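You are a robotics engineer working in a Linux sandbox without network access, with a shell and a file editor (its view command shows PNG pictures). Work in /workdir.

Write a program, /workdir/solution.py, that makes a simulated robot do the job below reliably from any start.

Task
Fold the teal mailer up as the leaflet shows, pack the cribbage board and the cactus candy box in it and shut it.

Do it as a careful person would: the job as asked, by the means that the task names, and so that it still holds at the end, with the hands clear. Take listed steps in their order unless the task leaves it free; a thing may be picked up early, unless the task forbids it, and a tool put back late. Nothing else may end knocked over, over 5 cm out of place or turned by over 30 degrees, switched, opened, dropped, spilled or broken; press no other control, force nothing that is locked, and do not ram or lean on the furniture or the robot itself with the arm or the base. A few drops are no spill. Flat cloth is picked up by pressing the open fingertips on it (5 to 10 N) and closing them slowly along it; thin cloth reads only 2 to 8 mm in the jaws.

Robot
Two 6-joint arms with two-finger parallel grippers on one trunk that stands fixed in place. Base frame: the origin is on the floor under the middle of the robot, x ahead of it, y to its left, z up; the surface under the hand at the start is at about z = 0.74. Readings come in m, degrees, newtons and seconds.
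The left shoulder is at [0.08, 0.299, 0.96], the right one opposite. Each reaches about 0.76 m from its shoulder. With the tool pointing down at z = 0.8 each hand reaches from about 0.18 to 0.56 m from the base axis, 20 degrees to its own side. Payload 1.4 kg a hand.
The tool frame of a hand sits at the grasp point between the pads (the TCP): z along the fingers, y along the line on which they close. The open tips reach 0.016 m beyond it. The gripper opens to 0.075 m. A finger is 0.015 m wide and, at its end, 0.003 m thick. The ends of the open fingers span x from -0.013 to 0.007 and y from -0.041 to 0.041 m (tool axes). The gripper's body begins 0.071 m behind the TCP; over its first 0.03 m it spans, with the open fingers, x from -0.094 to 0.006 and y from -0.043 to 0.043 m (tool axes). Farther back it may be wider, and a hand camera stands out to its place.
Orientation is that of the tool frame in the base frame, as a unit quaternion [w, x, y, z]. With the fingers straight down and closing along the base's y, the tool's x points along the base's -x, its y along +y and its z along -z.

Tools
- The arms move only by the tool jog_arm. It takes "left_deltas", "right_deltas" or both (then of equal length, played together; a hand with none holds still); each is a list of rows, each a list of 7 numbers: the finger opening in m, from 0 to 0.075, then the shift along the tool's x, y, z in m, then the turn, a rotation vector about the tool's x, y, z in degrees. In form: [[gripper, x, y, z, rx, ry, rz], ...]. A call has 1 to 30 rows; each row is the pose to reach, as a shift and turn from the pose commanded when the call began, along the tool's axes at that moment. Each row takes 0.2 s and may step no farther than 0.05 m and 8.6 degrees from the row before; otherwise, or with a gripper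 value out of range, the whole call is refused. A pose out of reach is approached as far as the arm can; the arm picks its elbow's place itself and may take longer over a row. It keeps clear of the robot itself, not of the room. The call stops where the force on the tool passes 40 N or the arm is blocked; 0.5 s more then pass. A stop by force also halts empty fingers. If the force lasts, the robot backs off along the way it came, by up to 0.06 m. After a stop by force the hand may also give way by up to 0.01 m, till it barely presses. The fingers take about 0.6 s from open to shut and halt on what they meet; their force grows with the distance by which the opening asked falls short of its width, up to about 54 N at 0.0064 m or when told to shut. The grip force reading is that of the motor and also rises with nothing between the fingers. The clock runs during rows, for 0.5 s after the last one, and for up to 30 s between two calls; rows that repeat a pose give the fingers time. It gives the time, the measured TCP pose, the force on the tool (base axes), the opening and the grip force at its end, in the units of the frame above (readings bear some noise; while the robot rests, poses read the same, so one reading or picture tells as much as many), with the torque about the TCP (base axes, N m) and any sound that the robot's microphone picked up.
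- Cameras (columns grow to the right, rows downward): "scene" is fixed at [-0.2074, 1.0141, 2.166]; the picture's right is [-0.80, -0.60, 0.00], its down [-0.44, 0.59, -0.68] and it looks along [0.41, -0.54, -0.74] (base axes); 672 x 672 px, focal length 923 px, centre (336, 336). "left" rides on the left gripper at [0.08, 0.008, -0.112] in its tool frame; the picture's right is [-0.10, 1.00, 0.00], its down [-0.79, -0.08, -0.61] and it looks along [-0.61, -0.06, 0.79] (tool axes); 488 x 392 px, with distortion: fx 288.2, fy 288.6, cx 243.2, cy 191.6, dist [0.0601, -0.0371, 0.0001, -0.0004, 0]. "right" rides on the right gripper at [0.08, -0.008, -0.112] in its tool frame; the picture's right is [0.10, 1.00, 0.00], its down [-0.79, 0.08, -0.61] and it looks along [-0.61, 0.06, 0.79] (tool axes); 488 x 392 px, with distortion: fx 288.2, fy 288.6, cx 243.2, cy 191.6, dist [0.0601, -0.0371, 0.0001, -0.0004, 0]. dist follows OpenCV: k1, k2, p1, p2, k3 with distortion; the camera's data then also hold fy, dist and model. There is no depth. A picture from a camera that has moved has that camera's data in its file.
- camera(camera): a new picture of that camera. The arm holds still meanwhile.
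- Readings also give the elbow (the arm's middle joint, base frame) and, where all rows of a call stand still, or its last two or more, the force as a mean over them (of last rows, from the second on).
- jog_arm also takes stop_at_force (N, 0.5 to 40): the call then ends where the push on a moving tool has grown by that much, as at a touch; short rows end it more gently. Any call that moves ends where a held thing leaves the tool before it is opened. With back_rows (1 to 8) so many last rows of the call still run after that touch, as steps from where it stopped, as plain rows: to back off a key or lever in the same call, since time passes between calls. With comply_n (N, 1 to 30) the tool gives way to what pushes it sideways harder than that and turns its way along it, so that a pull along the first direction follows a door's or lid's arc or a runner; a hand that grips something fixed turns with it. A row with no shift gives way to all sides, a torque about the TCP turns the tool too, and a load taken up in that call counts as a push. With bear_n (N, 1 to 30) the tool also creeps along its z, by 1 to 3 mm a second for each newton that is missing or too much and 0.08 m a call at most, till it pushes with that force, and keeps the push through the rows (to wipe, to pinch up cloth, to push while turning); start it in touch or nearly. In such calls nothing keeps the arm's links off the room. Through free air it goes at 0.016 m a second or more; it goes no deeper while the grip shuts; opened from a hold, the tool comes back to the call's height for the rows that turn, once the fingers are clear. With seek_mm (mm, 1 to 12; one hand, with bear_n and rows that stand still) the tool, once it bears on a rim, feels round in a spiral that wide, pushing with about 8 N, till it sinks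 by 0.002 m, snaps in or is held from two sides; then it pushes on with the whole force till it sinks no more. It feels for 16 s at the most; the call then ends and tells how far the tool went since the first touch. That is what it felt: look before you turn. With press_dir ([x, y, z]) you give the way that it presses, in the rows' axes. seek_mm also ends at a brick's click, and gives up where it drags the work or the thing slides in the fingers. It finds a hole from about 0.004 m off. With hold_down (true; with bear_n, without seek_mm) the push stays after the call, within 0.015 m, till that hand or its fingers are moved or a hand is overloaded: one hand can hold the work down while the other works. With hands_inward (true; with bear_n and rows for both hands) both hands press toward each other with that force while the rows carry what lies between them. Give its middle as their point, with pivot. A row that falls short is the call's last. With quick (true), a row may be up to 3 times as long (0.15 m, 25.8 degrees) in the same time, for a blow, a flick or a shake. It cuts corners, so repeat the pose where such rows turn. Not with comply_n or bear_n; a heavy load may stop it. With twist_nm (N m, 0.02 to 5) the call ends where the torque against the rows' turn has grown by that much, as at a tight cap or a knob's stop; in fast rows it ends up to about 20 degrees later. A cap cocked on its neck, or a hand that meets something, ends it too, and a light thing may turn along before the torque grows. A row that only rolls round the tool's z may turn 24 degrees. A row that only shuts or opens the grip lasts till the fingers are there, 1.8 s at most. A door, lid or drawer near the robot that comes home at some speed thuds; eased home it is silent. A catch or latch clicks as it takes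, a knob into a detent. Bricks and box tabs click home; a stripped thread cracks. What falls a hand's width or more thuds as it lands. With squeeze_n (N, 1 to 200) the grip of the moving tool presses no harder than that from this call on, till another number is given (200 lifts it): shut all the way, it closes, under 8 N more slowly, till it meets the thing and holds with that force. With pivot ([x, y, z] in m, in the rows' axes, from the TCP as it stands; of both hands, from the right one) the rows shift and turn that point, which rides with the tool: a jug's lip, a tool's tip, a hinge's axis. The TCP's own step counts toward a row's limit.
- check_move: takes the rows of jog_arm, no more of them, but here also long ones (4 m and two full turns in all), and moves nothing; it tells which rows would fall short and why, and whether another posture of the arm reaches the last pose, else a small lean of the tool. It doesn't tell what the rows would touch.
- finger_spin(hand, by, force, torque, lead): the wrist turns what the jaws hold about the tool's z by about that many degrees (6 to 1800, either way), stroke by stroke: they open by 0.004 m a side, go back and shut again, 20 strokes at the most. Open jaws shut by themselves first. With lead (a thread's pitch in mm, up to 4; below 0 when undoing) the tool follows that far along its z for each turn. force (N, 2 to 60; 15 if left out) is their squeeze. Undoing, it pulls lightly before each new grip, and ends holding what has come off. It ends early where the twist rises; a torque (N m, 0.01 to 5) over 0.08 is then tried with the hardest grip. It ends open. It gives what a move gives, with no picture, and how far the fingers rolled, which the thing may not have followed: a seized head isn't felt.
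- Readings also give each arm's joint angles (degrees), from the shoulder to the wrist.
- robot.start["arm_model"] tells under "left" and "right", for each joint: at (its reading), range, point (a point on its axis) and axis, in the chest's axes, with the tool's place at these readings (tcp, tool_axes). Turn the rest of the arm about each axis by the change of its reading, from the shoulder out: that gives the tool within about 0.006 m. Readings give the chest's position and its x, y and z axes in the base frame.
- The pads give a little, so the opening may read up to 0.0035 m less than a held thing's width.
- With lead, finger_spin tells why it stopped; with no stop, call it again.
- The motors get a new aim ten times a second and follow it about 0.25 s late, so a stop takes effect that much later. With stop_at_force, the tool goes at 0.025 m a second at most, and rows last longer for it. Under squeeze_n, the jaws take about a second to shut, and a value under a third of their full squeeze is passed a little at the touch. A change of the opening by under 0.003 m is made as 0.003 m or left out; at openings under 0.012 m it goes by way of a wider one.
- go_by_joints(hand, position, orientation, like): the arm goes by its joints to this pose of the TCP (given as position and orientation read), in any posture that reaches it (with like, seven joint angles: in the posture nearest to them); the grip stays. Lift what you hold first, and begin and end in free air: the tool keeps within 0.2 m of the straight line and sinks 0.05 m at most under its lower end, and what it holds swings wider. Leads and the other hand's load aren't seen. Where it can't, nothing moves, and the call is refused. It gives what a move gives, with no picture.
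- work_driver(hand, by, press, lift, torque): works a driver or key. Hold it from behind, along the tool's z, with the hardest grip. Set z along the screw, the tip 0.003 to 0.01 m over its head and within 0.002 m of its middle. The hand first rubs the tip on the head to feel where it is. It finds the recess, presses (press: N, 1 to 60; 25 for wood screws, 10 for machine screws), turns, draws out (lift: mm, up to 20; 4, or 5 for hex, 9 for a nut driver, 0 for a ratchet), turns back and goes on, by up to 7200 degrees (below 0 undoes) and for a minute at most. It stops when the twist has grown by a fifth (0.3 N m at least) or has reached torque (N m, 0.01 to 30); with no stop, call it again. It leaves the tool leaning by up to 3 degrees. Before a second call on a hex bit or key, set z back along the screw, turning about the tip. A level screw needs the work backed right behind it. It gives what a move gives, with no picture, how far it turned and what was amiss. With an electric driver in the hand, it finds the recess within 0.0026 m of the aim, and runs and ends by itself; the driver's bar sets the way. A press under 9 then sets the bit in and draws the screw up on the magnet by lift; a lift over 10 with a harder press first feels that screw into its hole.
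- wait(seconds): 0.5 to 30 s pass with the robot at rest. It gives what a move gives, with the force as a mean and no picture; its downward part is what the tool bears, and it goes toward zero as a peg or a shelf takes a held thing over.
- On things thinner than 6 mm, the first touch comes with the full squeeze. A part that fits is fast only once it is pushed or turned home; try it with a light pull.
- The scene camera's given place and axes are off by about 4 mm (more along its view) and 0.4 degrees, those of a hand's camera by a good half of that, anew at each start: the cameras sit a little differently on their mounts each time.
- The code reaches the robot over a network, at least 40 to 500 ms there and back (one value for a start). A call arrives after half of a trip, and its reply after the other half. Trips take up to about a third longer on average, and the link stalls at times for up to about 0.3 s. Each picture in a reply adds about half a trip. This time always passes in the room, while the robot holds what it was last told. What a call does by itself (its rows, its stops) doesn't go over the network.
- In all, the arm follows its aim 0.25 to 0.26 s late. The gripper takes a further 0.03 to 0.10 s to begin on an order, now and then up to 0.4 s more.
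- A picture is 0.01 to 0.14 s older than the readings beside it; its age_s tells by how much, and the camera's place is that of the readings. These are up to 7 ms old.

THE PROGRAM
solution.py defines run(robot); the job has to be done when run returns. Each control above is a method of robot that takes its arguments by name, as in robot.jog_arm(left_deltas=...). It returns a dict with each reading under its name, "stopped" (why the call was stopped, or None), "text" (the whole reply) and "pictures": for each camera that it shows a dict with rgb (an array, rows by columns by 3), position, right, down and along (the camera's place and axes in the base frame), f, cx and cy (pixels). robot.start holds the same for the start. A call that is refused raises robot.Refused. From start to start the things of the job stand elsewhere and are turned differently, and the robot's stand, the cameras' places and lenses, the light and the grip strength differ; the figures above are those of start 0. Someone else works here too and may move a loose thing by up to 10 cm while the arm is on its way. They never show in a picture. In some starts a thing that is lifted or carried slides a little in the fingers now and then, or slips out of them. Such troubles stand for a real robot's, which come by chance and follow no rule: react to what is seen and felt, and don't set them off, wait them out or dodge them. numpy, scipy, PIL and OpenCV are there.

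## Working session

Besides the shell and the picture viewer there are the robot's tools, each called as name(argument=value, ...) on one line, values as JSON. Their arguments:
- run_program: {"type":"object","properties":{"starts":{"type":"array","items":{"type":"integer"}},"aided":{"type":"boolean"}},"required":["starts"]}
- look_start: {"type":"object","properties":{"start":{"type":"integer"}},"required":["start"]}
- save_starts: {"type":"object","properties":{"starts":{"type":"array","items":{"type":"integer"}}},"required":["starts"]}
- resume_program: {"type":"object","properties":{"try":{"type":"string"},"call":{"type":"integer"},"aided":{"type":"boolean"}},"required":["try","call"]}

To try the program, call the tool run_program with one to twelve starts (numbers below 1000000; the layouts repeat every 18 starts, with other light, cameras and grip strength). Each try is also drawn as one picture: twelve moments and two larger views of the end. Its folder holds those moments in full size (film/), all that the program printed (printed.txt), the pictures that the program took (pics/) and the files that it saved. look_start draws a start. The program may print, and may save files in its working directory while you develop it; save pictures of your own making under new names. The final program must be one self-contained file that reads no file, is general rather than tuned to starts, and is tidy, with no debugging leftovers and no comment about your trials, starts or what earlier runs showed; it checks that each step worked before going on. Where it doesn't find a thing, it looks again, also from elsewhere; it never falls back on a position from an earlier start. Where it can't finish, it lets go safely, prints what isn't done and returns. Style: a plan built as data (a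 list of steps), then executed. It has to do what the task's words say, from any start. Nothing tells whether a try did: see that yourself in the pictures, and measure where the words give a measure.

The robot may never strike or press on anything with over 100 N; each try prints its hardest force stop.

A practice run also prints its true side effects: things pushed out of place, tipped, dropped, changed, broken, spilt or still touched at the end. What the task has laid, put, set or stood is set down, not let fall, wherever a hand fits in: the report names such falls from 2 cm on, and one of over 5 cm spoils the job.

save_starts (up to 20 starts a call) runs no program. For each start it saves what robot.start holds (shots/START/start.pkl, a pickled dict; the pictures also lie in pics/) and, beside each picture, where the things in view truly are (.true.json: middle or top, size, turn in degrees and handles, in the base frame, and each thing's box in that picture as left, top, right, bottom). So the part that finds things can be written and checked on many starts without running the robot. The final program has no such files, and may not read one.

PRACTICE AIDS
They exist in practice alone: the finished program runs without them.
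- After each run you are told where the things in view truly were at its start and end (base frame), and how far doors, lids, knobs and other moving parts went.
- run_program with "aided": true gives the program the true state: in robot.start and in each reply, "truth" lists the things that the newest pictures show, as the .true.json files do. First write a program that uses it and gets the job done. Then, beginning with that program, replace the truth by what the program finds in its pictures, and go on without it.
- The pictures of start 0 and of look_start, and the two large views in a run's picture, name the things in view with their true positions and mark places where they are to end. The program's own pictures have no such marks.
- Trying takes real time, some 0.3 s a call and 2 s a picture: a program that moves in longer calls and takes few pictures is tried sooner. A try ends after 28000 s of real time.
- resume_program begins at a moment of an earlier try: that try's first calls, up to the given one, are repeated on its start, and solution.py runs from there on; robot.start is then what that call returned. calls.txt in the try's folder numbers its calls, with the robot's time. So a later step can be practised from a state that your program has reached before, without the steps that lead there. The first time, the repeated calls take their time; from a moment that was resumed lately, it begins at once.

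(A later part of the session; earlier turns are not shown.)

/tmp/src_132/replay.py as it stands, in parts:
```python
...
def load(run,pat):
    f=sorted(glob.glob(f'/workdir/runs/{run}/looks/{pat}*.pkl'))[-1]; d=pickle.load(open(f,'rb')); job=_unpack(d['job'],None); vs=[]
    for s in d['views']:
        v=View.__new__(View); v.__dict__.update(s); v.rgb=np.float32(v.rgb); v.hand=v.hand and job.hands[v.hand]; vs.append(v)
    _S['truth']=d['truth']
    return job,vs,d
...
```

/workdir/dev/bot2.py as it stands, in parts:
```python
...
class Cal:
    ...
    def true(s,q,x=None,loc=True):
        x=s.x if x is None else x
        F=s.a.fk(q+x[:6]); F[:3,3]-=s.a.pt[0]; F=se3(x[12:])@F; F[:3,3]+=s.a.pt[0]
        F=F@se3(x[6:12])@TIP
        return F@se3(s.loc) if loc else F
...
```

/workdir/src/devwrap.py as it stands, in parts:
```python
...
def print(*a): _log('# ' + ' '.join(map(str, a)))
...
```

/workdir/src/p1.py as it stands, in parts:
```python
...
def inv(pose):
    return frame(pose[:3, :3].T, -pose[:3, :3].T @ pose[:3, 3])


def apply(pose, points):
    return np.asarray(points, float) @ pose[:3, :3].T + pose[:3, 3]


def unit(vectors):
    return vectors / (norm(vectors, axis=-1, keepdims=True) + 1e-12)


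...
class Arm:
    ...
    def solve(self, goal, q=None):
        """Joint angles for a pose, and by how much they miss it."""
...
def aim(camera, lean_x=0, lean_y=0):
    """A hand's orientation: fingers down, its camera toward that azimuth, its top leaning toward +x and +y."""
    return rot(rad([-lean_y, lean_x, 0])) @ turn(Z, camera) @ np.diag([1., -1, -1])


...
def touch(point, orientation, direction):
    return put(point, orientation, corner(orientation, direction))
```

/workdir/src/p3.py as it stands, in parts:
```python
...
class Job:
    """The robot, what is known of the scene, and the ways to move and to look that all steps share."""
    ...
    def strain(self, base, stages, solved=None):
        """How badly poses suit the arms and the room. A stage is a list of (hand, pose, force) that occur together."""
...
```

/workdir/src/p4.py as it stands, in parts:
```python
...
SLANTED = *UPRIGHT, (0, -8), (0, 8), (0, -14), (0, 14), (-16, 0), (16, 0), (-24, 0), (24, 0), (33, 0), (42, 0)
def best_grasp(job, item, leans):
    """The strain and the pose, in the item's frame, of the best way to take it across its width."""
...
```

```bash
cd /workdir; W=170 ./lg 138_start104 0 106; echo; W=170 ./lg 138_start103 10 66
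```

```text
== find the mailer and the items | call 0 t=0 real=0 cpu=0 chk=0 | box[0 0 0] err[-421 -43 -71] 
3 LOOK slr BAD 101/455 l[0 0 0] r[0 0 0] box[446 -54 12] err[25 -97 -59] 
  CHECK1 {'stopped': 'None', 'text': 'every row is in reach', 'every row is in reach': '', 'truth': "[{'name': 'teal mailer', 'centre': [0.421, 0.043, 0.741], 'size': [0.
5 look_around |l[330 309 190] e[0 -1 0] F[0 0 0] g75.0/0 M[421 43 -109 0] 
7 look_around |r[328 -309 191] e[-2 1 1] F[1 -1 0] g75.0/0 
12 look_around |l[430 310 189] e[0 0 -1] F[1 0 0] g75.0/0 
14 look_around |r[429 -312 188] e[-1 -2 -2] F[-2 0 0] g75.0/0 
17 LOOK lrslrs BAD 0/279 l[0 0 0] r[0 0 0] box[0 0 0] err[-421 -43 -71] 
17 LOOK lrslrs 1019/1104 l[9 -36 8] r[-12 41 -3] box[421 32 -110] err[0 -11 -1] 
17 ITEM cribb 9v [650 294 100] err[2 -12 0]
17 ITEM candy 9v [540 -266 -55] err[-2 -14 0]
== put the cribbage board aside | call 17 t=19 real=30 cpu=12 chk=1 | box[421 32 -110] err[0 -11 -1] 
19 approach |l[-313 108 94] e[1 0 1] F[1 -3 0] g75.0/0 
20 ITEM cribb 1v [655 297 100] err[7 -9 0]
22 pick_up |l[-329 131 43] e[-4 5 9] F[0 1 0] g75.0/0 Q[-3 76 29 63 95 94] 
24 pick_up |l[-325 123 -1] e[3 -8 -11] F[0 1 0] g75.0/0 Q[-3 85 19 67 95 93] 
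26 pick_up |l[-333 139 19] e[-4 8 8] F[0 1 4] g42.8/55 Q[-3 84 19 65 95 93] 
TROUBLE the left hand cannot reach
#   the left hand cannot reach
28 clear_hands |l[-333 141 32] e[0 3 13] F[0 -2 3] top-6 g42.5/55 Q[-3 84 15 67 94 93] 
#   the left hand cannot reach
30 clear_hands |l[-328 133 22] e[3 -6 -6] F[1 -1 0] top-1 g42.4/54 Q[-3 84 16 68 94 93] 
#   the left hand cannot reach
32 clear_hands |l[-323 121 6] e[5 -12 -16] F[-1 0 -1] top6 g42.2/55 Q[-3 84 20 68 94 92] 
#   the left hand cannot reach
== put the cribbage board aside | call 32 t=41 real=41 cpu=15 chk=5 | box[421 32 -110] err[0 -11 -1] 
36 approach |l[-335 70 88] e[-1 -3 -5] F[0 1 0] top84 g75.0/0 
37 ITEM cribb 1v NOT FOUND err[-646 -305 81]
40 ITEM cribb 3v NOT FOUND err[-646 -305 81]
42 look_around |l[-231 -180 190] e[-1 -1 0] F[-1 0 0] top191 g75.0/0 
44 look_around |r[354 31 191] e[1 0 0] F[0 1 0] g75.0/0 
47 ITEM cribb 3v [649 296 101] err[3 -9 2]
49 approach |l[-329 65 92] e[3 -2 0] F[1 -3 0] top175 g75.0/0 
50 ITEM cribb 1v NOT FOUND err[-646 -305 81]
53 ITEM cribb 3v NOT FOUND err[-646 -305 81]
55 look_around |l[-228 -181 191] e[3 -1 0] F[-1 0 1] top191 g75.0/0 
57 look_around |r[354 30 190] e[1 0 0] F[-1 0 0] g75.0/0 
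60 ITEM cribb 3v [650 294 99] err[4 -11 0]
62 approach |l[-330 69 91] e[-1 -1 -1] F[1 -1 1] top175 g75.0/0 
63 ITEM cribb 1v NOT FOUND err[-646 -305 81]
66 ITEM cribb 3v NOT FOUND err[-646 -305 81]
68 look_around |l[-229 -178 190] e[1 1 -1] F[0 1 2] top191 g75.0/0 
70 look_around |r[353 30 190] e[1 -1 0] F[-1 1 0] g75.0/0 
73 ITEM cribb 3v [649 294 99] err[3 -11 0]
75 approach |l[-329 65 92] e[-1 -4 0] F[0 -2 0] top176 g75.0/0 
76 ITEM cribb 1v NOT FOUND err[-646 -305 81]
79 ITEM cribb 3v NOT FOUND err[-646 -305 81]
81 look_around |l[-230 -179 191] e[0 1 0] F[-1 1 0] top191 g75.0/0 
83 look_around |r[353 29 190] e[0 -1 0] F[-1 1 0] g75.0/0 
86 ITEM cribb 3v [651 294 100] err[5 -11 1]
TROUBLE the cribbage board is not where it seemed to be
#   the cribbage board is not where it seemed to be
88 clear_hands |l[-229 -179 191] e[1 0 0] F[0 0 0] top193 g75.0/0 
90 check_held |l[-229 -179 191] e[1 0 0] F[1 1 0] g51.0/0 
92 check_held |l[-229 -179 260] e[1 0 -1] F[0 -2 0] g51.0/0 Q[6 8 89 87 92 -67] 
95 ITEM cribb 3v [649 294 93] err[3 -11 -6]
#   the cribbage board is not in the hand
97 clear_hands |l[-230 -178 261] e[0 1 0] F[0 -1 0] g51.0/0 Q[6 8 89 87 92 -67] 
99 clear_hands |r[353 29 190] e[0 0 0] F[0 1 -1] g75.0/0 
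101 rest |l[-218 -216 192] e[-1 1 1] F[0 0 1] g51.0/0 
103 rest |r[366 -8 191] e[0 0 0] F[0 1 0] g75.0/0 
106 LOOK lrs 432/441 l[-1 1 0] r[0 1 0] box[421 32 -110] err[0 -11 -1] 
  inspect  432/441 |  432/441 |  432/441 |  432/441
== put the cribbage board aside | call 106 t=94 real=74 cpu=21 chk=8 | box[421 32 -110] err[0 -11 -1] 

12 look_around |l[-334 187 191] e[1 -1 0] F[0 -1 0] g75.0/0 
14 look_around |r[206 -113 189] e[0 0 -2] F[0 -1 0] g75.0/0 
17 LOOK lrslrs 994/1080 l[-2 -4 -10] r[-3 2 0] box[427 -75 -61] err[1 4 0] 
17 ITEM cribb 9v [691 253 -132] err[-1 7 0]
17 ITEM candy 9v [417 -359 -128] err[0 4 -1]
== put the cribbage board aside | call 17 t=18 real=19 cpu=5 chk=1 | box[427 -75 -61] err[1 4 0] 
19 approach |l[-133 315 71] e[-2 -1 -1] F[-2 -1 0] g75.0/0 
20 ITEM cribb 1v [687 232 -132] err[-5 -14 0]
22 pick_up |l[-125 342 30] e[4 2 3] F[-3 -2 0] g75.0/0 
24 pick_up |l[-133 354 9] e[1 -2 0] F[-3 -3 0] g75.0/0 
  ! {'stopped': 'stopped in row 1 (left hand): the force on the tool passed its limit at 40 N (the readings are from after the stop); the commanded pose is now the measur
26 pick_up |l[-141 348 4] e[0 0 0] F[-1 -2 5] g59.4/0 
TROUBLE a move was stopped: stopped in row 1 (left hand): the force on the tool passed its limit at 40 N (the readings are from after the stop); the commanded pose is now
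#   a move was stopped: stopped in row 1 (left hand): the force on the tool passed its limit at 40 N (the readings are from after the stop); the commanded pose is now the
28 clear_hands |l[-137 349 3] e[4 1 -1] F[-3 -3 0] g41.7/57 
30 clear_hands |l[-137 350 3] e[4 2 -1] F[-1 -1 1] g66.6/0 
32 clear_hands |l[-126 304 54] e[-2 0 -2] F[1 1 0] g66.6/0 
34 clear_hands |r[205 -111 189] e[1 0 0] F[-1 -1 0] g75.0/0 
36 rest |l[-404 72 189] e[-1 4 -2] F[1 2 1] g66.6/0 
38 rest |r[140 -234 190] e[1 0 0] F[0 1 0] g75.0/0 
41 LOOK lrs 501/518 l[3 1 -2] r[1 0 -1] box[425 -75 -61] err[-1 4 0] 
  inspect  501/518 |  501/518 |  501/518 |  501/518
== put the cribbage board aside | call 41 t=44 real=37 cpu=10 chk=3 | box[425 -75 -61] err[-1 4 0] 
43 approach |l[-112 305 73] e[4 2 1] F[-3 -3 0] g74.5/0 
44 ITEM cribb 1v [700 256 -136] err[14 -1 0]
46 approach |l[-133 325 67] e[3 0 -5] F[3 2 0] g74.5/0 
47 ITEM cribb 1v [684 252 -136] err[-2 -5 0]
49 pick_up |l[-147 348 31] e[2 0 4] F[-1 -2 1] g74.5/0 
51 pick_up |l[-149 367 12] e[5 3 3] F[-2 -3 2] g74.5/0 
53 pick_up |l[-149 367 12] e[5 3 3] F[-2 -2 1] g40.9/48 
55 pick_up |l[-154 362 37] e[0 -2 -7] F[1 1 -2] top74 g40.9/48 
57 put_aside |l[-472 167 34] e[2 0 -10] F[-1 1 0] top70 g40.9/48 
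59 set_down |l[-474 170 17] e[1 2 -4] F[0 -1 4] top43 g40.9/48 
61 set_down |l[-469 178 15] e[5 10 8] F[-1 -2 11] top28 g40.9/48 
63 set_down |l[-470 171 7] e[5 3 0] F[0 0 2] top18 g50.7/0 
65 set_down |l[-522 138 65] e[1 0 -8] F[0 0 -1] g50.7/0 
66 ITEM cribb 1v [377 407 152] err[-7 7 0]
== put the candy box aside | call 66 t=76 real=57 cpu=15 chk=6 | box[425 -75 -61] err[-1 4 0] 
```

```bash
cd /workdir; sed -n '/^class Hand/,$p' src/p3.py
```

```text
class Hand:
    """One arm. Its joints are soft, so forces are made by sending it beyond the pose at which it is to stand."""
    STIFFNESS = 1000 * np.array([80, 80, 80, 10, 10, 10])
    FRICTION = rad([.22, .65, .55, .4, .4, .37])
    UPPER_ARM = 8

    def __init__(self, job, name, side):
        self.job, self.name, self.side = job, name, side
        self.arm = Arm(job.reading, name)
        self.sent, self.sent_gap = self.read_pose(), self.opening
        self.sag, self.snag, self.heading = np.zeros((3, 6))
        self.grip = self.load = None
        self.bend = 90
        self.mount_errors = []
        self.pictured_at = self.joints()
        self.relax()

    def relax(self):
        """Forgets what was planned and takes the measured pose as the one at which to stand."""
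        self.target, self.gap = self.joints(), self.sent_gap
        self.force, self.torque, self.contact = np.zeros((3, 3))

    @property
    def other(self):
        return self.job.hands[-self.side]

    @property
    def opening(self):
        return 1000 * self.job.reading[self.name + '_finger_gap']

    def read_pose(self):
        w, x, y, z = self.job.reading[self.name + '_orientation']
        position = 1000 * np.array(self.job.reading[self.name + '_position'])
        return frame(Rotation.from_quat([x, y, z, w]).as_matrix(), position) @ TIP

    def joints(self):
        return self.arm.solve(self.read_pose(), rad(self.job.reading[self.name + '_joint angles'])[Arm.JOINTS])[0]

    def at(self, q=None):
        """The true pose in the room, now or at other joint angles."""
        return self.job.estimate.fingertips(self, self.joints() if q is None else q)

    def goal(self, base=None):
        """The pose at which the hand is to stand, in the mailer's frame."""
        return inv(self.job.box if base is None else base) @ self.at(self.target)

    def point(self, spot=(0, 0, 0)):
        """Where a spot of the hand is, in the mailer's frame."""
        return apply(inv(self.job.box) @ self.at(), spot)

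    def aim(self, camera, lean_x, lean_y):
        """An orientation given for the left hand, mirrored for the right one."""
        return aim(camera, lean_x, lean_y) if self.side < 0 else aim(180 - camera, -lean_x, lean_y)

    def solve(self, goal, q=None):
        q = self.arm.solve(goal)[0] if q is None else q
        for _ in range(2):
            q, miss = self.arm.solve(self.arm.forward(q) @ inv(self.at(q)) @ goal, q)
        return q, miss

    def loaded(self, q, force, torque=(0, 0, 0)):
        return q + np.r_[force, torque] @ self.arm.jacobian(q, self.contact)[1] / self.STIFFNESS

    def joint_margin(self, q):
        return np.degrees(min(*q - self.arm.low, *self.arm.high - q, (q[2] - rad(24)) / 2))

    def balls(self, q, gap):
        """The hand and the arm below the elbow: where they truly are, and where the robot takes them to be."""
        cloud, links = hand_cloud(self.side, 15 * round(gap / 15)), self.arm.links(q)[self.UPPER_ARM:]
        return [np.r_[np.insert(apply(pose, cloud), 3, 2, 1), links] for pose in (self.at(q), self.arm.forward(q))]

    def plan(self, path=None, gap=None, force=None, torque=None, base=None, speed=30, rate=6, rows=None, hold=1,
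             learn=True):
        """Rows of pose and gap that follow `path`, `speed` mm and `rate` degrees a row, or so many `rows` a pose.

        Poses, forces and torques are given in `base`, by default the mailer's frame. Gaps and forces may be lists
        like the path. With `learn`, a move without force also measures how the joints lag.
        """
        base = self.job.box if base is None else base
        gaps = np.ravel(self.gap if gap is None else gap)
        gaps = np.r_[self.gap if np.ndim(gap) else gaps[0], gaps]
        if path is None and force is None:
            self.gap = gaps[-1]
            return self, [(self.sent, self.gap)] * (1 + hold), False
        start = self.at(self.target)
        poses = [start, *([start] if path is None else base @ np.reshape(path, (-1, 4, 4)))]
        forces = [self.force, *([self.force] if force is None else np.reshape(force, (-1, 3)) @ base[:3, :3].T)]
        torques = [self.torque, self.torque if torque is None else base[:3, :3] @ torque]
        keys = [[values[min(k, len(values) - 1)] for values in (poses, gaps, forces, torques)]
                for k in range(max(len(poses), len(forces)))]
        result, q, heading, snag = [], self.target, self.heading, self.snag
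        for a, b in zip(keys, keys[1:]):
            count = rows or int(max(*apart(a[0], b[0]) / (speed, rate), norm(b[2] - a[2]) / 2.5) - 1e-3) + 1
            for t in np.arange(1, count + 1) / count:
                width, push, twist_ = ((1 - t) * u + t * v for u, v in zip(a[1:], b[1:]))
                last, (q, miss) = q, self.solve(blend(a[0], b[0], t), q)
                if miss > 15:
                    raise Trouble(f'the {self.name} hand cannot reach')
                heading = np.clip(heading + (q - last) / rad(.15), -1, 1)
                snag = snag * np.exp(-abs(q - last) / rad(12))
                wanted = self.loaded(q, push, twist_) + self.sag + snag + self.FRICTION * heading
                result.append((self.arm.forward(np.clip(wanted, self.arm.low + .005, self.arm.high - .005)), width))
        self.target, self.heading, self.snag = q, heading, snag
        _, self.gap, self.force, self.torque = keys[-1]
        return self, result + result[-1:] * hold, learn and not self.force.any() and not self.grip

    def learn(self):
        """Splits the joints' miss into a lasting part, the sag, and a part that holds only nearby, the snag."""
        miss = np.clip(self.target - self.joints(), -rad(1.5), rad(1.5))
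        self.sag, self.snag = np.clip((self.sag + .15 * miss, self.snag + .55 * miss), -rad(2), rad(2))

    def go(self, *args, **options):
        self.job.send(self.plan(*args, **options))

    def route(self, goal, gap, base=None):
        """Poses in the room on a way by the joints to `goal` that keeps clear of everything."""
        job, goal = self.job, (self.job.box if base is None else base) @ goal
        end, miss = self.solve(goal)
        if miss > 20:
            raise Trouble(f'the {self.name} hand cannot reach')
        others, box, angles = self.other.balls(self.other.target, self.other.gap), job.box, job.angles

        def clearance(q):
            balls = self.balls(q, max(gap, self.gap))
            return np.array([card_clearance(balls[0], box, angles), job.room.clearance(*balls),
                             ball_clearance(balls, others)])

        def sampled(stops, step):
            return [a + (b - a) * t for a, b in zip(stops, stops[1:])
                    for t in np.linspace(0, 1, 2 + int(abs(b - a).max() / rad(step)))[1:]]

        def cost(stops):
            way = sampled(stops, 5)
            wanted = np.min([[room + 1.2 * np.degrees(abs(q - near).max()) for q in way] for near, room in ends], 0)
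            return len(way), (np.maximum(np.minimum(wanted, 30) - [clearance(q) for q in way], 0) ** 2).sum() / 10

        ends = [(q, clearance(q) - 3) for q in (self.target, end)]
        best = [self.target, end]
        length, danger = cost(best)
        hub = self.solve(shift((90, 0, -145) if self.load else 0) @ rest_pose(self))[0]
        backed = [self.solve(drawn_back(self.at(q), 50), q)[0] for q in best]
        for trial in range(30):
            if danger < 1 or danger < 8 and trial > 6:
                break
            share = job.random.uniform(.2, 1.1)
            via = (1 - share) * (self.target + (end - self.target) * job.random.random()) + share * hub
            via = np.clip(via + job.random.normal(0, rad(trial / 2), 6), self.arm.low + .1, self.arm.high - .1)
            stops = [self.target, *backed[:trial % 2], via, *backed[1:1 + trial // 2 % 2], end]
            if sum(result := cost(stops)) < length + danger:
                best, (length, danger) = stops, result
        return [self.at(q) for q in sampled(best, 12)]

    def travel(self, goal, gap=None, base=None):
        gap = self.gap if gap is None else gap
        self.go(self.route(goal, gap, base), gap, base=ROOM, speed=42, rate=8)

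    def look(self, needed=False):
        return self.job.look(self, needed)

    def calibrate_mount(self, view):
        """Sets the camera's place on the hand by where the open fingertips show in its picture."""
        if self.opening > 74.5 and len(self.mount_errors) < 5:
            guesses = view.pixels(apply(inv(view.mount), [(6.3, y, -3.4) for y in (-38.75, 38.75)]))
            pixels = [fingertip_pixel(view.rgb, guess) for guess in guesses]
            if all(pixel is not None for pixel in pixels):
                rays = view.rays(pixels) @ view.mount[:3, :3].T
                rays /= rays[:, 2:]
                middle = view.mount[:3, 3] + rays.mean(0) * 77.5 / norm(rays[0] - rays[1])
                self.mount_errors.append((6.3, .7, -3.4) - middle)
        if self.mount_errors:
            view.mount[:3, 3] += np.median(self.mount_errors, 0)


def shortfall(margins):
    return (np.maximum(1 - np.array(margins), 0) ** 2).sum()


def rest_pose(hand):
    return put((290, -310 * hand.side, TABLE + 190), aim(180))


def viewpoint(target, orientation, distance):
    """The hand's pose from which its camera sees `target` above the fingertips."""
    return put(target, orientation, np.array([80, 0, -128]) + distance * turn(Y, -20) @ Z)


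# -------------------------------------------------------------------------------------------------------------- the job

def merit(fit):
    _, found, due = fit
    return 2 * found - due


class Job:
    """The robot, what is known of the scene, and the ways to move and to look that all steps share."""

    def __init__(self, robot):
        self.robot, self.reading, self.sounds = robot, robot.start, ''
        self.random = np.random.default_rng(0)
        self.estimate = Estimate()
        self.hands = {side: Hand(self, name, side) for name, side in (('left', -1), ('right', 1))}
        self.left, self.right = self.hands.values()
        self.items = {item.name: item for item in (Item('cribbage board', (115, 42, 17), pale_wood),
                                                   Item('candy box', (95, 55, 19), pink))}
        self.room = Room()
        self.done, self.firmly = set(), False

    @property
    def box(self):
        return self.estimate.box

    @property
    def angles(self):
        return self.estimate.angles

    @property
    def is_folded(self):
        return {'left top', 'right top'} <= set(self.estimate.fixed)

    def call(self, tool, **arguments):
        try:
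            reply = getattr(self.robot, tool)(**arguments)
        except self.robot.Refused as refusal:
            raise Trouble(f'refused: {refusal}') from refusal
        self.reading = {**self.reading, **reply}
        self.sounds += reply.get('heard', '')
        return reply

    def wait(self, seconds):
        self.call('wait', seconds=seconds)

    def give_up(self, why):
        for hand in self.hands.values():
            hand.relax()
        raise Trouble(why)

    def play(self, rows):
        """One call of the robot for rows of {hand: (pose, gap)}, if it can follow them all."""
        deltas = {}
        for hand in rows[0]:
            steps = [TIP @ inv(hand.sent) @ row[hand][0] @ inv(TIP) for row in rows]
            deltas[hand.name + '_deltas'] = [
                np.r_[np.clip(row[hand][1], 0, 75) / 1000, step[:3, 3] / 1000, np.degrees(rotvec(step))].tolist()
                for row, step in zip(rows, steps)]
        if objection := re.search(r'row \d+: ([^;]*); short by', self.call('check_move', **deltas)['text']):
            self.room.berth = min(self.room.berth + 5, 15)
            self.give_up(objection.group(1))
        reply = self.call('jog_arm', **deltas)
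        for hand in rows[0]:
            hand.sent, hand.sent_gap = rows[-1][hand]
        return reply

    def send(self, *plans):
        """Plays the rows that the hands have planned, together."""
        count = max(len(rows) for _, rows, _ in plans)
        ways = {hand: rows + rows[-1:] * (count - len(rows)) for hand, rows, _ in plans}
        pending = [{hand: rows[k] for hand, rows in ways.items()} for k in range(count)]
        while pending:
            last = {hand: hand.sent for hand in pending[0]}
            for k, row in enumerate(pending):
                size = max((apart(last[h] @ inv(TIP), row[h][0] @ inv(TIP)) / (47, 8.3)).max() for h in row)
                if size > 1:
                    row = {h: (blend(last[h], row[h][0], 1 / np.ceil(size)), row[h][1]) for h in row}
                    pending.insert(k, row)
                last = {hand: row[hand][0] for hand in row}
            batch = list(takewhile(lambda row: all(apart(h.sent, row[h][0])[1] < 165 for h in row), pending[:30]))
            reply = self.play(batch)
            if not reply['stopped']:
                pending = pending[len(batch):]
                continue
            still = {hand: (hand.sent, hand.gap) for hand in self.hands.values()}
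            for hand in self.hands.values():
                hand.sent = hand.read_pose()
            if 'held thing' not in reply['text'] or any(hand.load for hand in ways):
                self.give_up(f'a move was stopped: {reply["stopped"]}')
            row = int(re.search(r'stopped in row (\d+)', reply['text']).group(1))
            pending = [{**still, **rest} for rest in pending[min(row, len(pending) - 1):]]
        for hand, _, learn in plans:
            if learn:
                hand.learn()

    def view(self, hand=None, reply=None):
        """A picture of a hand's camera or, without a hand, of the scene camera."""
        name = hand.name if hand else 'scene'
        view = View((reply or self.call('camera', camera=name))['pictures'][name])
        if hand:
            view.hand, view.joints, view.mount = hand, hand.joints(), inv(hand.read_pose()) @ view.mount
            hand.calibrate_mount(view)
            view.hide(view.mount, hand_shape(hand.side, hand.opening)[:-2], 4)
        camera = self.estimate.camera(view)
        view.hide(camera, [SHELF], 5)
        ball = np.r_[np.eye(3), -np.eye(3), block(*[(-.6, .6)] * 3)]
        for each in self.hands.values():
            view.hide(camera, [b[:3] + b[3] * ball for b in each.arm.links(each.joints())], 5)
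            if each is not hand:
                view.hide(inv(each.at()) @ camera, hand_shape(each.side, each.opening), 5)
            if each.load:
                item, grasp = each.load
                view.hide(grasp @ inv(each.at()) @ camera, item.shape, 8)
        view.table = self.room.table_in(view, camera)
        view.inside = view.paint(inv(camera) @ self.box, [HOLLOW] * self.is_folded) > 0
        middle = view.paint(inv(camera), [block((290, 600), (-450, 450), [TABLE])]) > view.hidden
        hues = hue(view.rgb[middle & is_brown(view.rgb)])
        view.tint = np.median(hues) if len(hues) else .5
        return view

    def fit(self, views, estimate):
        """An estimate after those of the pictures that bear it out, and the outline points found and due in all.

        An arm's first picture has to show much of the mailer, since a small part would fit in many ways.
        """
        total, joints = np.zeros(2), {hand: hand.pictured_at for hand in self.hands.values()}
        for view in views:
            estimate, side = estimate.copy(), view.hand and view.hand.side
            if side:
                estimate.move_arm(side, norm(view.joints - joints[view.hand]))
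                joints[view.hand] = view.joints
            best, found, due = first = estimate.fitted(view, self.random)
            if due > 20 and found < .75 * due:
                best, found, due = max(first, *(estimate.fitted(view, self.random) for _ in range(2)), key=merit)
            if found >= max(15 if side in estimate.calibrated else 60, .5 * due):
                estimate = best
                estimate.calibrated.add(side)
            total += found, due
        return estimate, *total

    def take_in(self, *views):
        """Updates the estimate if the pictures bear it out, and tells whether they do."""
        estimate, found, due = plain = self.fit(views, self.estimate)
        if found < .8 * due:
            estimate, found, due = max(plain, self.fit(views, self.estimate.shaken()), key=merit)
        if found < max(15, .5 * due):
            return False
        self.estimate = estimate
        for view in views:
            if view.hand:
                view.hand.pictured_at = view.joints
        return True

    def find_mailer(self, views, anywhere=False):
        """Searches the pictures for the mailer, near its last place or anywhere; tells whether it was found."""
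        cameras, masks = [self.estimate.camera(view) for view in views], [is_teal(view.rgb) for view in views]
        matcher, before = Matcher(views, cameras, masks, mailer_shape(self.angles)), self.estimate
        near = place_of(self.box) + self.random.normal(0, (50, 50, 15), (150, 3))
        seeds = matcher.seeds(self.random, 500) if anywhere else near
        if len(seeds):
            self.estimate = before.shaken()
            self.estimate.move_box(20, 5, matcher.best(self.random, seeds, (35, 35, 10), 120 if anywhere else 40))
            if self.take_in(*views):
                return True
        self.estimate = before
        return False

    def find_item(self, item, views, floor=TABLE):
        """Searches the pictures for an item; tells whether it was found."""
        pairs = zip(views, map(self.estimate.camera, views))
        sights = [(view, camera, mask) for view, camera in pairs if (mask := item.mask(view, camera)).any()]
        if not sights:
            return False
        matcher = Matcher(*zip(*sights), item.top, item.shape, floor)
        place = matcher.best(self.random, matcher.seeds(self.random, 250), (15, 15, 12), 50)
        score, seen = matcher.cover(place)
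        if seen < 80 or score < .25 * seen:
            return False
        if item.place is not None:
            place[2] = item.place[2] + wrap(2 * (place[2] - item.place[2])) / 2
        item.place, item.floor = place, floor
        item.packed = self.is_folded and (abs(apply(inv(self.box), item.pose[:3, 3])[:2]) < (45, 35)).all()
        return True

    def look(self, hand, needed=False):
        """Corrects the estimate from a hand's camera. If the mailer has been moved, the step begins again."""
        view = self.view(hand)
        if self.take_in(view):
            return True
        before = self.box
        if self.find_mailer([view, self.view(hand.other), self.view()]):
            if (apart(before, self.box) > (25, 12)).any():
                raise Trouble('the mailer is not where it was')
            return True
        if needed:
            raise Trouble('the mailer is not to be seen')
        return False

    def inspect(self, hands, *outcomes):
        """Adopts the outcome, a dict of crease: (angle, doubt), that new pictures bear out best.

        The first outcome is the likeliest.
        """
        views, results = [self.view(hand) for hand in hands], []
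        for outcome in outcomes:
            estimate = self.estimate.shaken()
            for crease, belief in outcome.items():
                estimate.expect(crease, *belief)
            results.append((merit(self.fit(views, estimate)) + 8 * (not results), estimate))
        _, self.estimate = max(results, key=lambda result: result[0])
        if not (self.take_in(*views) or self.find_mailer(views) or self.find_mailer(views, anywhere=True)):
            raise Trouble('the mailer does not look as it should')

    def strain(self, base, stages, solved=None):
        """How badly poses suit the arms and the room. A stage is a list of (hand, pose, force) that occur together."""
        solved, margins = {} if solved is None else solved, []
        for k, stage in enumerate(stages):
            bodies = []
            for hand, pose, force in stage:
                q, miss = hand.solve(base @ pose, solved.get((k, hand)))
                solved[k, hand] = q if miss < 1 else None
                bodies.append(hand.balls(q, 15))
                joints = min(hand.joint_margin(q), hand.joint_margin(hand.loaded(q, base[:3, :3] @ force)))
                margins += [(joints - miss) / 7, self.room.clearance(*bodies[-1]) / 18]
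            if len(bodies) == 2:
                margins.append((ball_clearance(*bodies) - self.room.berth) / 12)
        return shortfall(margins)

    def best_place(self, usual, stages, supports=()):
        """The mailer's x, y and yaw, near the usual ones, that suit those stages and have `supports` on the table."""
        scale, solved, edges = np.array([50, 50, 15]), {}, mailer_edges(self.angles)

        def cost(step):
            box = lying(*usual + scale * step)
            margins = [(apply(box, (*point, 0))[0] - self.room.front) / 15 for point in supports]
            margins.append((self.room.stand_distance(apply(box, edges)).min() - 15) / 25)
            return self.strain(box, stages, solved) + shortfall(margins) + .15 * step @ step

        options = dict(initial_simplex=np.r_[[0 * X], .5 * np.eye(3)], xatol=.08, fatol=.02, maxfev=70)
        return usual + scale * minimize(cost, np.zeros(3), method='Nelder-Mead', options=options).x
```

```bash
cd /workdir; ls shots | tr '\n' ' '; echo; sed -n '1,/^class Hand/p' src/p3.py; grep -c "pull_in" runs/1[0-3]*_start*/log.txt | grep -v ":0" | tr '\n' ' '
```

```text
0 1 10 11 12 13 14 15 16 17 18 19 2 20 21 22 23 24 25 26 27 28 29 3 30 31 32 33 34 35 4 5 6 7 8 9 


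# ---------------------------------------------------------------------------------------------- the table and the items

def hue(rgb):
    """0 for red to 1 for yellow."""
    return (rgb[..., 1] - rgb[..., 2]) / np.maximum(rgb[..., 0] - rgb[..., 2], 1)


def is_warm(rgb):
    return (rgb[..., 0] > 50) & (rgb[..., 0] > 1.07 * rgb[..., 2]) & (hue(rgb) > .3) & (hue(rgb) < 1.1)


def is_brown(rgb):
    return is_warm(rgb) & (rgb[..., 0] > 1.3 * rgb[..., 2]) & (hue(rgb) < .75)


def is_table(rgb, tint):
    return is_brown(rgb) & (abs(hue(rgb) - tint) < .08)


def filled(mask, size):
    return cv2.morphologyEx(np.uint8(mask), cv2.MORPH_CLOSE, np.ones((size, size), np.uint8)) > 0


def pale_wood(view):
    """Pixels that are yellower and brighter than the table, or brown in the mailer: all of them, and the sure ones."""
    rgb, table = view.rgb, np.float32(view.table & is_table(view.rgb, view.tint))
    around = cv2.blur(rgb[..., 1] * table, (121, 121)) / (cv2.blur(table, (121, 121)) + 1e-6)
    yellow = is_warm(rgb) & ((hue(rgb) > view.tint + .07) | (rgb[..., 0] > 250)) & (rgb[..., 2] > .4 * rgb[..., 0])
    shaded = view.inside & (rgb[..., 0] > rgb[..., 1]) & (rgb[..., 1] > rgb[..., 2] + 6)
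    return (yellow & (rgb[..., 1] > ratio * around) | shaded for ratio in (1.3, 1.45))


def pink(view):
    """Pixels that may be pink, and those that surely are."""
    red, green, blue = np.moveaxis(view.rgb, 2, 0)
    return (red > 1.12 * green + 8) & (blue > green), (red > 1.3 * green + 10) & (blue > 1.12 * green + 3)


class Item:
    """A box-shaped thing to pack. `place` is its x, y and yaw in the room, `floor` the height of its underside."""

    def __init__(self, name, size, colour):
        self.name, self.size, self.colour = name, np.array(size), colour
        self.top, self.shape = ([block(*np.outer(size[:2], (-.5, .5)), zs)] for zs in (size[2:], (0, size[2])))
        self.place, self.floor, self.packed = None, TABLE, False

    @property
    def pose(self):
        return lying(*self.place, self.floor)

    @property
    def side(self):
        return -1 if self.place[1] > 0 else 1

    def mask(self, view, camera):
        """The patches of its colour that are not too large or too small for it, with their holes filled."""
        maybe, sure = self.colour(view)
        maybe = np.uint8(filled(maybe & view.table & ~view.hidden, 3))
        maybe = cv2.morphologyEx(maybe, cv2.MORPH_OPEN, np.ones((3, 3)))
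        mask, largest = np.zeros_like(maybe), self.size * (1 + 45 / (camera[2, 3] - TABLE)) ** 2 + 40
        for border in cv2.findContours(maybe, cv2.RETR_EXTERNAL, cv2.CHAIN_APPROX_SIMPLE)[0]:
            hull = cv2.convexHull(border)
            width, length = sorted(cv2.minAreaRect(np.float32(view.on_plane(camera, hull[:, 0], TABLE + 15)[:, :2]))[1])
            patch = cv2.fillConvexPoly(np.zeros_like(mask), hull, 1)
            if 12 < width < largest[1] and length < largest[0] and sure[patch > 0].mean() > .15:
                mask |= patch
        return mask > 0

    def distance(self, points):
        return norm(np.maximum(abs(apply(inv(lying(*self.place)), points)[..., :2]) - self.size[:2] / 2, 0), axis=-1)


def table_edge(tops, places, axis, default):
    """The first place, going outward along an axis of pictures from above, at which the table ends in a long line."""
    order = np.argsort(abs(places - 600 * (axis == 0)))
    votes = seen = np.zeros(len(places) - 6)
    for rgb, sight, table in tops:
        rgb, sight, table = (np.moveaxis(image, axis, 0)[order] for image in (np.log(rgb + 20), sight, table))
        sharp, lasting = norm(rgb[2:-4] - rgb[4:-2], axis=2) > .2, norm(rgb[:-6] - rgb[6:], axis=2) > .25
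        clear = table[:-6] & sight[6:]
        votes, seen = votes + (clear & sharp & lasting).sum(1), seen + clear.sum(1)
    ends = places[order][3:-3][(votes > 20) & (votes > .5 * seen)]
    return ends[0] if len(ends) else default


def stand_corner(tops, xs, ys, default):
    """The near left corner of the leaflet's stand: the end of the line where the table meets white card."""
    bare = np.any([table for _, _, table in tops], 0)
    border = []
    for rgb, sight, table in tops:
        white = sight & (rgb.min(2) > .75 * rgb.max(2)) & (rgb.min(2) > 90)
        rows, columns = np.nonzero(table[:-8] & ~white[1:-7] & white[2:-6] & white[3:-5] & ~bare[8:])
        border += list(zip(xs[rows + 2], ys[columns]))
    if len(border) < 25:
        return default
    border = np.array(border)
    lines = (abs(border @ (1, slope) - x) < 8 for slope in np.arange(-.15, .151, .025) for x in xs)
    foot = border[max(lines, key=np.count_nonzero)]
    foot = foot[(abs(foot[:, 1, None] - foot[:, 1]) < 30).sum(1) > 5]
    foot = foot[foot[:, 1].argsort()]
    foot = max(np.split(foot, np.flatnonzero(np.diff(foot[:, 1]) > 120) + 1), key=len)
    if len(foot) < 20:
        return default
    end = foot[:, 1].max()
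    return np.array([np.median(foot[foot[:, 1] > end - 100, 0]) - 5, end + 10.])


class Room:
    """What limits the work: the table's edges, the leaflet's stand and the robot's own shelf."""
    LEAN, STAND_LENGTH = rad(35), 360

    def __init__(self):
        self.front, self.left, self.right = 150, 580, -580
        self.stand = np.array([900., -700])
        self.berth = 0

    def measure(self, views, cameras):
        def tops(xs, ys):
            points = np.stack([*np.meshgrid(xs, ys, indexing='ij'), np.full((len(xs), len(ys)), TABLE)], -1)
            for view, camera in zip(views, cameras):
                rgb, sight = view.from_above(camera, points)
                yield rgb, sight & ~is_teal(rgb), sight & is_table(rgb, view.tint)

        xs = np.arange(130, 370, 5)
        self.front = table_edge(tops(xs, np.arange(-440, 440, 5)), xs, 0, self.front)
        xs, ys = np.arange(self.front + 20, self.front + 260, 5), np.arange(380, 600, 5)
        self.left = table_edge(tops(xs, ys), ys, 1, self.left)
        self.right = table_edge(tops(xs, -ys), -ys, 1, self.right)
        xs, ys = np.arange(380, 780, 5), np.arange(-600, 200, 5)
        self.stand = stand_corner(list(tops(xs, ys)), xs, ys, self.stand)

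    def table_in(self, view, camera):
        """The part of a picture that shows the table top, up to the height of what lies on it."""
        x, y = self.stand
        top = self.STAND_LENGTH * np.array([np.sin(self.LEAN), 0, np.cos(self.LEAN)])
        foot = block((x, x + top[0]), (y, y - 430), [TABLE])
        table = block((self.front, 790), (self.right, self.left), (TABLE, TABLE + 20))
        return view.paint(inv(camera), [table]) > view.paint(inv(camera), [np.r_[foot, foot[:2] + top]])

    def stand_distance(self, points):
        x, z = points[..., 0] - self.stand[0], points[..., 2] - TABLE
        sin, cos = np.sin(self.LEAN), np.cos(self.LEAN)
        gaps = np.stack([z * sin - x * cos, x * sin + z * cos - self.STAND_LENGTH, points[..., 1] - self.stand[1]])
        return norm(np.maximum(gaps, 0), axis=0) + np.minimum(gaps.max(0), 0)

    def clearance(self, true, read):
        """The least distance of an arm's balls from the stand and from the robot's body."""
        points, radii = np.r_[true, read][:, :3], np.r_[true, read][:, 3]
        shelf = norm(points - np.clip(points, SHELF.min(0), SHELF.max(0)), axis=1) - self.berth
        shoulders = norm(abs(points) - np.clip(points, (80, 300, 910), (80, 300, 970)), axis=1) - 45
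        return min((np.minimum(shelf, shoulders) - radii).min(), (self.stand_distance(true[:, :3]) - true[:, 3]).min())


def card_clearance(balls, box, angles):
    """The least distance of balls from the mailer and the table."""
    least = balls[:, 2] - TABLE
    for name, panel in PANELS.items():
        local = apply(inv(box @ panel_frame(angles, name)), balls[:, :3])
        least = np.minimum(least, np.hypot(np.maximum(outside(panel, local), 0), local[:, 2] - CARD / 2))
    return (least - balls[:, 3]).min()


def ball_clearance(one, other):
    """The least distance between two arms, as they are or as they are read."""
    return min((cdist(a[:, :3], b[:, :3]) - a[:, 3:] - b[:, 3]).min() for a, b in zip(one, other))


# ------------------------------------------------------------------------------------------------------------ the hands

class Hand:
runs/106_start0/log.txt:5 runs/111_start13/log.txt:5 runs/115_start18/log.txt:5 runs/116_start45/log.txt:10 runs/123_start32/log.txt:5 runs/123_start36/log.txt:5 runs/125_start54/log.txt:5 runs/127_start103/log.txt:5 runs/132_start103/log.txt:5 runs/132_start104/log.txt:5 runs/138_start104/log.txt:5 
```

```bash
cd /workdir; cat src/replay.py | head -50; cat shots/1/pics/*scene*.true.json 2>/dev/null | head -c 1500; ls shots/1 shots/1/pics
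```

```text
import os,sys,glob,pickle
os.environ['OMP_NUM_THREADS']='1'
exec(compile(''.join(open(f'/workdir/src/p{k}.py').read() for k in(1,2,3,4,5)),'/workdir/solution.py','exec'))
_src=open('/workdir/src/devwrap.py').read()
exec(_src.replace('Job.call, Job.send, Job.view, Job.take_in, Job.inspect, Job.find_item, Job.best_place, Job.fit = _call','_ = _call').replace('_print = print\ndef print','def _p'))
def load(run,pat):
    f=sorted(glob.glob(f'/workdir/runs/{run}/looks/{pat}*.pkl'))[-1]; d=pickle.load(open(f,'rb')); job=_unpack(d['job'],None); vs=[]
    for s in d['views']:
        v=View.__new__(View); v.__dict__.update(s); v.rgb=np.float32(v.rgb); v.hand=v.hand and job.hands[v.hand]; vs.append(v)
    _S['truth']=d['truth']
    return job,vs,d
def draw(view,est=None,mask=None,scale=1):
    im=np.clip(255*(view.rgb/255)**.8,0,255).astype(np.uint8); im[view.hidden]=im[view.hidden]//2+(40,0,0)
    if mask is not None: im[mask]=(0,255,0)
    im=cv2.resize(im,None,fx=scale,fy=scale,interpolation=cv2.INTER_CUBIC)
    if est is not None:
        for p in est.outline(view)[0]: cv2.circle(im,tuple(np.round((p+.5)*scale-.5).astype(int).tolist()),1 if scale>1 else 0,(255,255,0),-1)
    return im
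def show(ims,cols=3,h=None):
    h=h or min(i.shape[0] for i in ims); ims=[cv2.resize(i,(i.shape[1]*h//i.shape[0],h),interpolation=cv2.INTER_AREA) for i in ims]
    rows=[np.hstack(ims[k:k+cols]) for k in range(0,len(ims),cols)]; w=max(r.shape[1] for r in rows)
    cv2.imwrite('/workdir/pics/m.png',np.vstack([np.pad(r,((0,0),(0,w-r.shape[1]),(0,0))) for r in rows])[...,::-1])
{"time_s": 0.0, "things": [{"name": "teal mailer", "centre": [0.398, -0.004, 0.741], "size": [0.176, 0.103, 0.003], "yaw": -119.0, "tilt": 0, "foot_top_z": [0.74, 0.743], "box": [171, 320, 245, 392]}, {"name": "cribbage board", "centre": [0.611, 0.167, 0.748], "size": [0.115, 0.042, 0.017], "yaw": 176.0, "tilt": 0, "foot_top_z": [0.74, 0.757], "box": [245, 244, 311, 278]}, {"name": "teal mailer inside", "top": [0.401, -0.006, 0.743], "size": [0.132, 0.076], "yaw": -119.0}, {"name": "cactus candy box", "centre": [0.41, -0.441, 0.749], "size": [0.095, 0.055, 0.019], "yaw": 29.0, "tilt": 0, "foot_top_z": [0.74, 0.759], "box": [316, 499, 389, 574]}, {"name": "teal mailer right inner wall", "centre": [0.306, -0.169, 0.741], "handles": [[0.295, -0.19, 0.741]], "moves": "turns", "axis": [-0.88, 0.48, 0.0], "pivot": [0.321, -0.143, 0.741], "now": -0.0, "shut_open": [90.0, 0.0], "box": [165, 423, 233, 456]}, {"name": "teal mailer right wall top", "centre": [0.323, -0.14, 0.741], "moves": "turns", "axis": [-0.88, 0.48, 0.0], "pivot": [0.325, -0.137, 0.741], "now": -0.0, "shut_open": [90.0, 0.0], "box": [168, 419, 233, 424]}, {"name": "teal mailer right outer wall", "centre": [0.34, -0.109, 0.741], "moves": "turns", "axis": [-0.88, 0.48, 0.0], "pivot": [0.355, -0.082, 0.741], "now": -0.0, "shut_open": [90.0, 0.0], "box": [166, 391, 239, 422]}, {"name": "teal mailer right front ear", "centre": [0.274, -0.059, 0.741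], "handles": [[0.27, -0.076, 0.741]], "moves": "turns", "axis": [-0.88, 0shots/1:
pics
start.pkl

shots/1/pics:
000_left.json
000_left.png
000_left.true.json
000_right.json
000_right.png
000_right.true.json
000_scene.json
000_scene.png
000_scene.true.json
```

```bash
cd /workdir; cat > /tmp/far.py <<'E'
exec(open('/workdir/src/replay.py').read())
import json
class R: pass
for s in range(36):
    r=R(); r.start=pickle.load(open(f'/workdir/shots/{s}/start.pkl','rb'))
    job=Job(r)
    th={t['name']:t for t in json.load(open(f'/workdir/shots/{s}/pics/000_scene.true.json'))['things']}
    out=[]
    for name,tn in (('cribbage board','cribbage board'),('candy box','cactus candy box')):
        if tn not in th: out.append(name+' n/a'); continue
        it=job.items[name]; t=th[tn]; it.place=np.r_[1000*np.array(t['centre'][:2]),t['yaw']]
        c,pose=best_grasp(job,it,SLANTED); h=job.hands[it.side]
        q=h.solve(it.pose@pose)[0]
        if c>.15 or np.degrees(q[2])<50:
            inward = unit(apply(inv(it.pose), h.arm.points[0]) * (1, 1, 0))
            spot = np.r_[np.clip(inward[:2] * (150, 8), (-35, -8), (35, 8)), it.size[2]]
            camera = np.degrees(np.arctan2(inward[1], inward[0]))
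            aims = [aim(camera + way, *lean * inward[:2]) for lean in (30, 38, 45, 52, 57) for way in (-90, 90)]
            p=min((touch(spot, each, -Z) for each in aims), key=lambda pose: job.strain(it.pose, [[(h, pose, -6 * Z)]]) + .3 * pose[2, 2])
            q2=h.solve(it.pose@p)[0]
            out.append(f'{name[:5]} {it.place.round()} cost {c:.2f} lean {np.degrees(np.arccos(-pose[2,2])):.0f} elbow {np.degrees(q[2]):.0f} | pull lean {np.degrees(np.arccos(-p[2,2])):.0f} elbow {np.degrees(q2[2]):.0f}')
    if out: print(s,*out)
E
python3 /tmp/far.py; for r in 106_start0 111_start13 115_start18 116_start45 123_start32 123_start36 125_start54 127_start103 132_start103 132_start104 138_start104; do echo $r; W=120 ./lg $r 0 200 | grep -B1 -A2 pull_in | grep -E "ITEM|TROUBLE|!" | head -4; done
```

```text
0 cribb [697. 408. -89.] cost 3425.81 lean 14 elbow 15 | pull lean 30 elbow 48
1 cribb [611. 167. 176.] cost 0.16 lean 24 elbow 56 | pull lean 30 elbow 96
6 cribb [591. 437. -14.] cost 0.07 lean 16 elbow 37 | pull lean 30 elbow 102
7 cribb [ 625.  330. -161.] cost 0.16 lean 24 elbow 56 | pull lean 30 elbow 96
9 cribb [681. 124. -23.] cost 0.49 lean 42 elbow 65 | pull lean 30 elbow 64
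13 cribb [ 692.  246. -132.] cost 363.11 lean 42 elbow 15 | pull lean 30 elbow 64
14 cribb [648. 306. -80.] cost 0.31 lean 14 elbow 41 | pull lean 30 elbow 80
15 cribb [577. 157.   6.] cost 0.07 lean 16 elbow 49 | pull lean 30 elbow 105
18 cribb [697. 409. -89.] cost 4582.00 lean 14 elbow 15 | pull lean 30 elbow 47
19 cribb [611. 167. 176.] cost 0.16 lean 24 elbow 56 | pull lean 30 elbow 96
24 cribb [591. 437. -14.] cost 0.07 lean 16 elbow 37 | pull lean 30 elbow 102
25 cribb [ 625.  331. -161.] cost 0.16 lean 24 elbow 56 | pull lean 30 elbow 96
27 cribb [681. 124. -23.] cost 0.49 lean 42 elbow 65 | pull lean 30 elbow 64
31 cribb [ 692.  246. -132.] cost 58.63 lean 42 elbow 15 | pull lean 30 elbow 64
32 cribb [648. 306. -80.] cost 0.31 lean 14 elbow 40 | pull lean 30 elbow 80
33 cribb [577. 157.   6.] cost 0.07 lean 16 elbow 49 | pull lean 30 elbow 105
106_start0
15 ITEM cribb 1v [707 411 -90] err[10 3 -1]
23 ITEM cribb 3v [560 424 -87] err[6 0 1]
111_start13
20 ITEM cribb 1v [692 255 54] err[0 9 6]
33 ITEM cribb 3v [574 349 54] err[-3 14 5]
115_start18
20 ITEM cribb 1v [709 414 91] err[12 5 0]
33 ITEM cribb 3v [561 442 93] err[5 9 2]
116_start45
49 ITEM cribb 1v [635 -510 88] err[-46 -634 -69]
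62 ITEM cribb 3v NOT FOUND err[-681 -124 23]
133 ITEM cribb 1v [683 -498 327] err[2 -622 -10]
146 ITEM cribb 3v NOT FOUND err[-681 -124 23]
123_start32
54 ITEM cribb 1v [669 303 100] err[5 -5 0]
67 ITEM cribb 3v [528 358 101] err[8 -3 0]
123_start36
20 ITEM cribb 1v [700 415 -89] err[3 7 0]
33 ITEM cribb 3v [552 438 -89] err[1 6 0]
125_start54
20 ITEM cribb 1v [695 413 -89] err[-2 5 0]
33 ITEM cribb 3v [552 435 -89] err[-2 3 0]
127_start103
26 ITEM cribb 1v [726 207 48] err[34 -39 0]
39 ITEM cribb 3v [679 285 27] err[39 -32 -2]
132_start103
23 ITEM cribb 1v [715 221 49] h42 err[23 -25 1]
36 ITEM cribb 3v [629 282 18] err[45 -29 0]
132_start104
78 ITEM cribb 1v [655 292 100] h0 err[6 -14 0]
91 ITEM cribb 3v [516 353 101] err[6 -11 0]
138_start104
109 ITEM cribb 1v [654 291 99] err[8 -14 0]
122 ITEM cribb 3v [519 362 99] err[6 -10 -1]
```

```bash
cd /workdir; W=150 ./lg 138_start104 316 332; W=150 ./lg 138_start103 336 350; for d in runs/1[1-3]*_start*; do [ -f $d/log.txt ] || continue; grep -B3 "^TROUBLE a move was stopped.*force" $d/log.txt | grep -E "^ *[0-9]+ " | tail -n +1 | awk -v n=$(basename $d) '{l=$0} /^ *[0-9]+ /{print n, $0}' | tail -1 | cut -c1-150; done
```

```text
316 LOOK lr 233/241 l[2 -3 0] r[3 -1 0] box[435 79 -62] err[-2 -12 0] fr=33
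  inspect fr34>33 233/241
== lift the front wall | call 316 t=280 real=183 cpu=36 chk=20 | box[435 79 -62] err[-2 -12 0] fr=33
318 stand_on_base |l[-20 -34 4] e[5 4 -3] F[1 0 1] g75.0/0 
320 stand_on_base |l[-19 -36 2] e[6 2 -1] F[0 -1 20] g75.0/0 
322 pinch_front_wall |l[-19 -34 2] e[6 3 -1] F[-2 -4 20] g74.7/0 
  ! {'stopped': 'stopped in row 1 (left hand): the force on the tool passed its limit at 40 N (the readings are from after the stop); the commanded po
324 pinch_front_wall |l[-23 -72 3] e[0 0 0] F[0 -1 0] g67.3/0 
TROUBLE a move was stopped: stopped in row 1 (left hand): the force on the tool passed its limit at 40 N (the readings are from after the stop); the c
#   a move was stopped: stopped in row 1 (left hand): the force on the tool passed its limit at 40 N (the readings are from after the stop); the comma
326 clear_hands |l[-19 -73 8] e[4 -1 5] F[-1 0 -1] g59.3/0 
328 clear_hands |l[-19 -73 7] e[4 -1 5] F[-1 0 1] g75.0/0 
330 clear_hands |l[-19 -75 75] e[4 -1 3] F[1 1 -1] g75.0/0 
332 clear_hands |r[274 -318 192] e[0 -1 0] F[1 0 -1] 
336 LOOK lr 237/248 l[2 -4 0] r[3 -3 0] box[381 64 -65] err[-3 2 0] fr=21
  inspect fr22>21 237/248
== lift the front wall | call 336 t=334 real=202 cpu=30 chk=27 | box[381 64 -65] err[-3 2 0] fr=21
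338 stand_on_base |l[-25 -38 8] e[0 0 1] F[-2 0 1] g74.8/0 
340 stand_on_base |l[-28 -41 -2] e[-3 -4 -5] F[1 -1 16] g74.8/0 
342 pinch_front_wall |l[-29 -40 -2] e[-4 -2 -5] F[1 -4 17] g74.5/0 
  ! {'stopped': 'stopped in row 2 (left hand): the force on the tool passed its limit at 40 N (the readings are from after the stop); the commanded po
344 pinch_front_wall |l[-28 -76 2] e[0 0 0] F[1 -2 3] g65.0/2 
TROUBLE a move was stopped: stopped in row 2 (left hand): the force on the tool passed its limit at 40 N (the readings are from after the stop); the c
#   a move was stopped: stopped in row 2 (left hand): the force on the tool passed its limit at 40 N (the readings are from after the stop); the comma
346 clear_hands |l[-28 -77 2] e[0 -1 0] F[-1 -1 2] g64.7/0 
348 clear_hands |l[-28 -77 2] e[0 -1 0] F[-1 -1 1] g74.5/0 
350 clear_hands |l[-28 -78 69] e[-1 0 -3] F[-1 0 0] g74.5/0 
```

```bash
cd /workdir; for d in runs/1[1-3]*_start*; do [ -f $d/log.txt ] || continue; grep -B1 "^TROUBLE a move was stopped.*force" $d/log.txt | grep -E "^ *[0-9]+ " | sed "s/^/$(basename $d) /" | cut -c1-130; done; grep -A3 "stopped in row 1 (left hand): the force" runs/138_start104/log.txt | head -2 | cut -c1-1500
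```

```text
    ! {'stopped': 'stopped in row 1 (left hand): the force on the tool passed its limit at 40 N (the readings are from after the stop); the commanded pose is now the measured one', 'stopped in row 1 (left hand)': 'the force on the tool passed its limit at 40 N (the 
  324 pinch_front_wall:1765 |l[-23 -72 3] e[0 0 0] F[0 -1 -0] g67.3/0 
```

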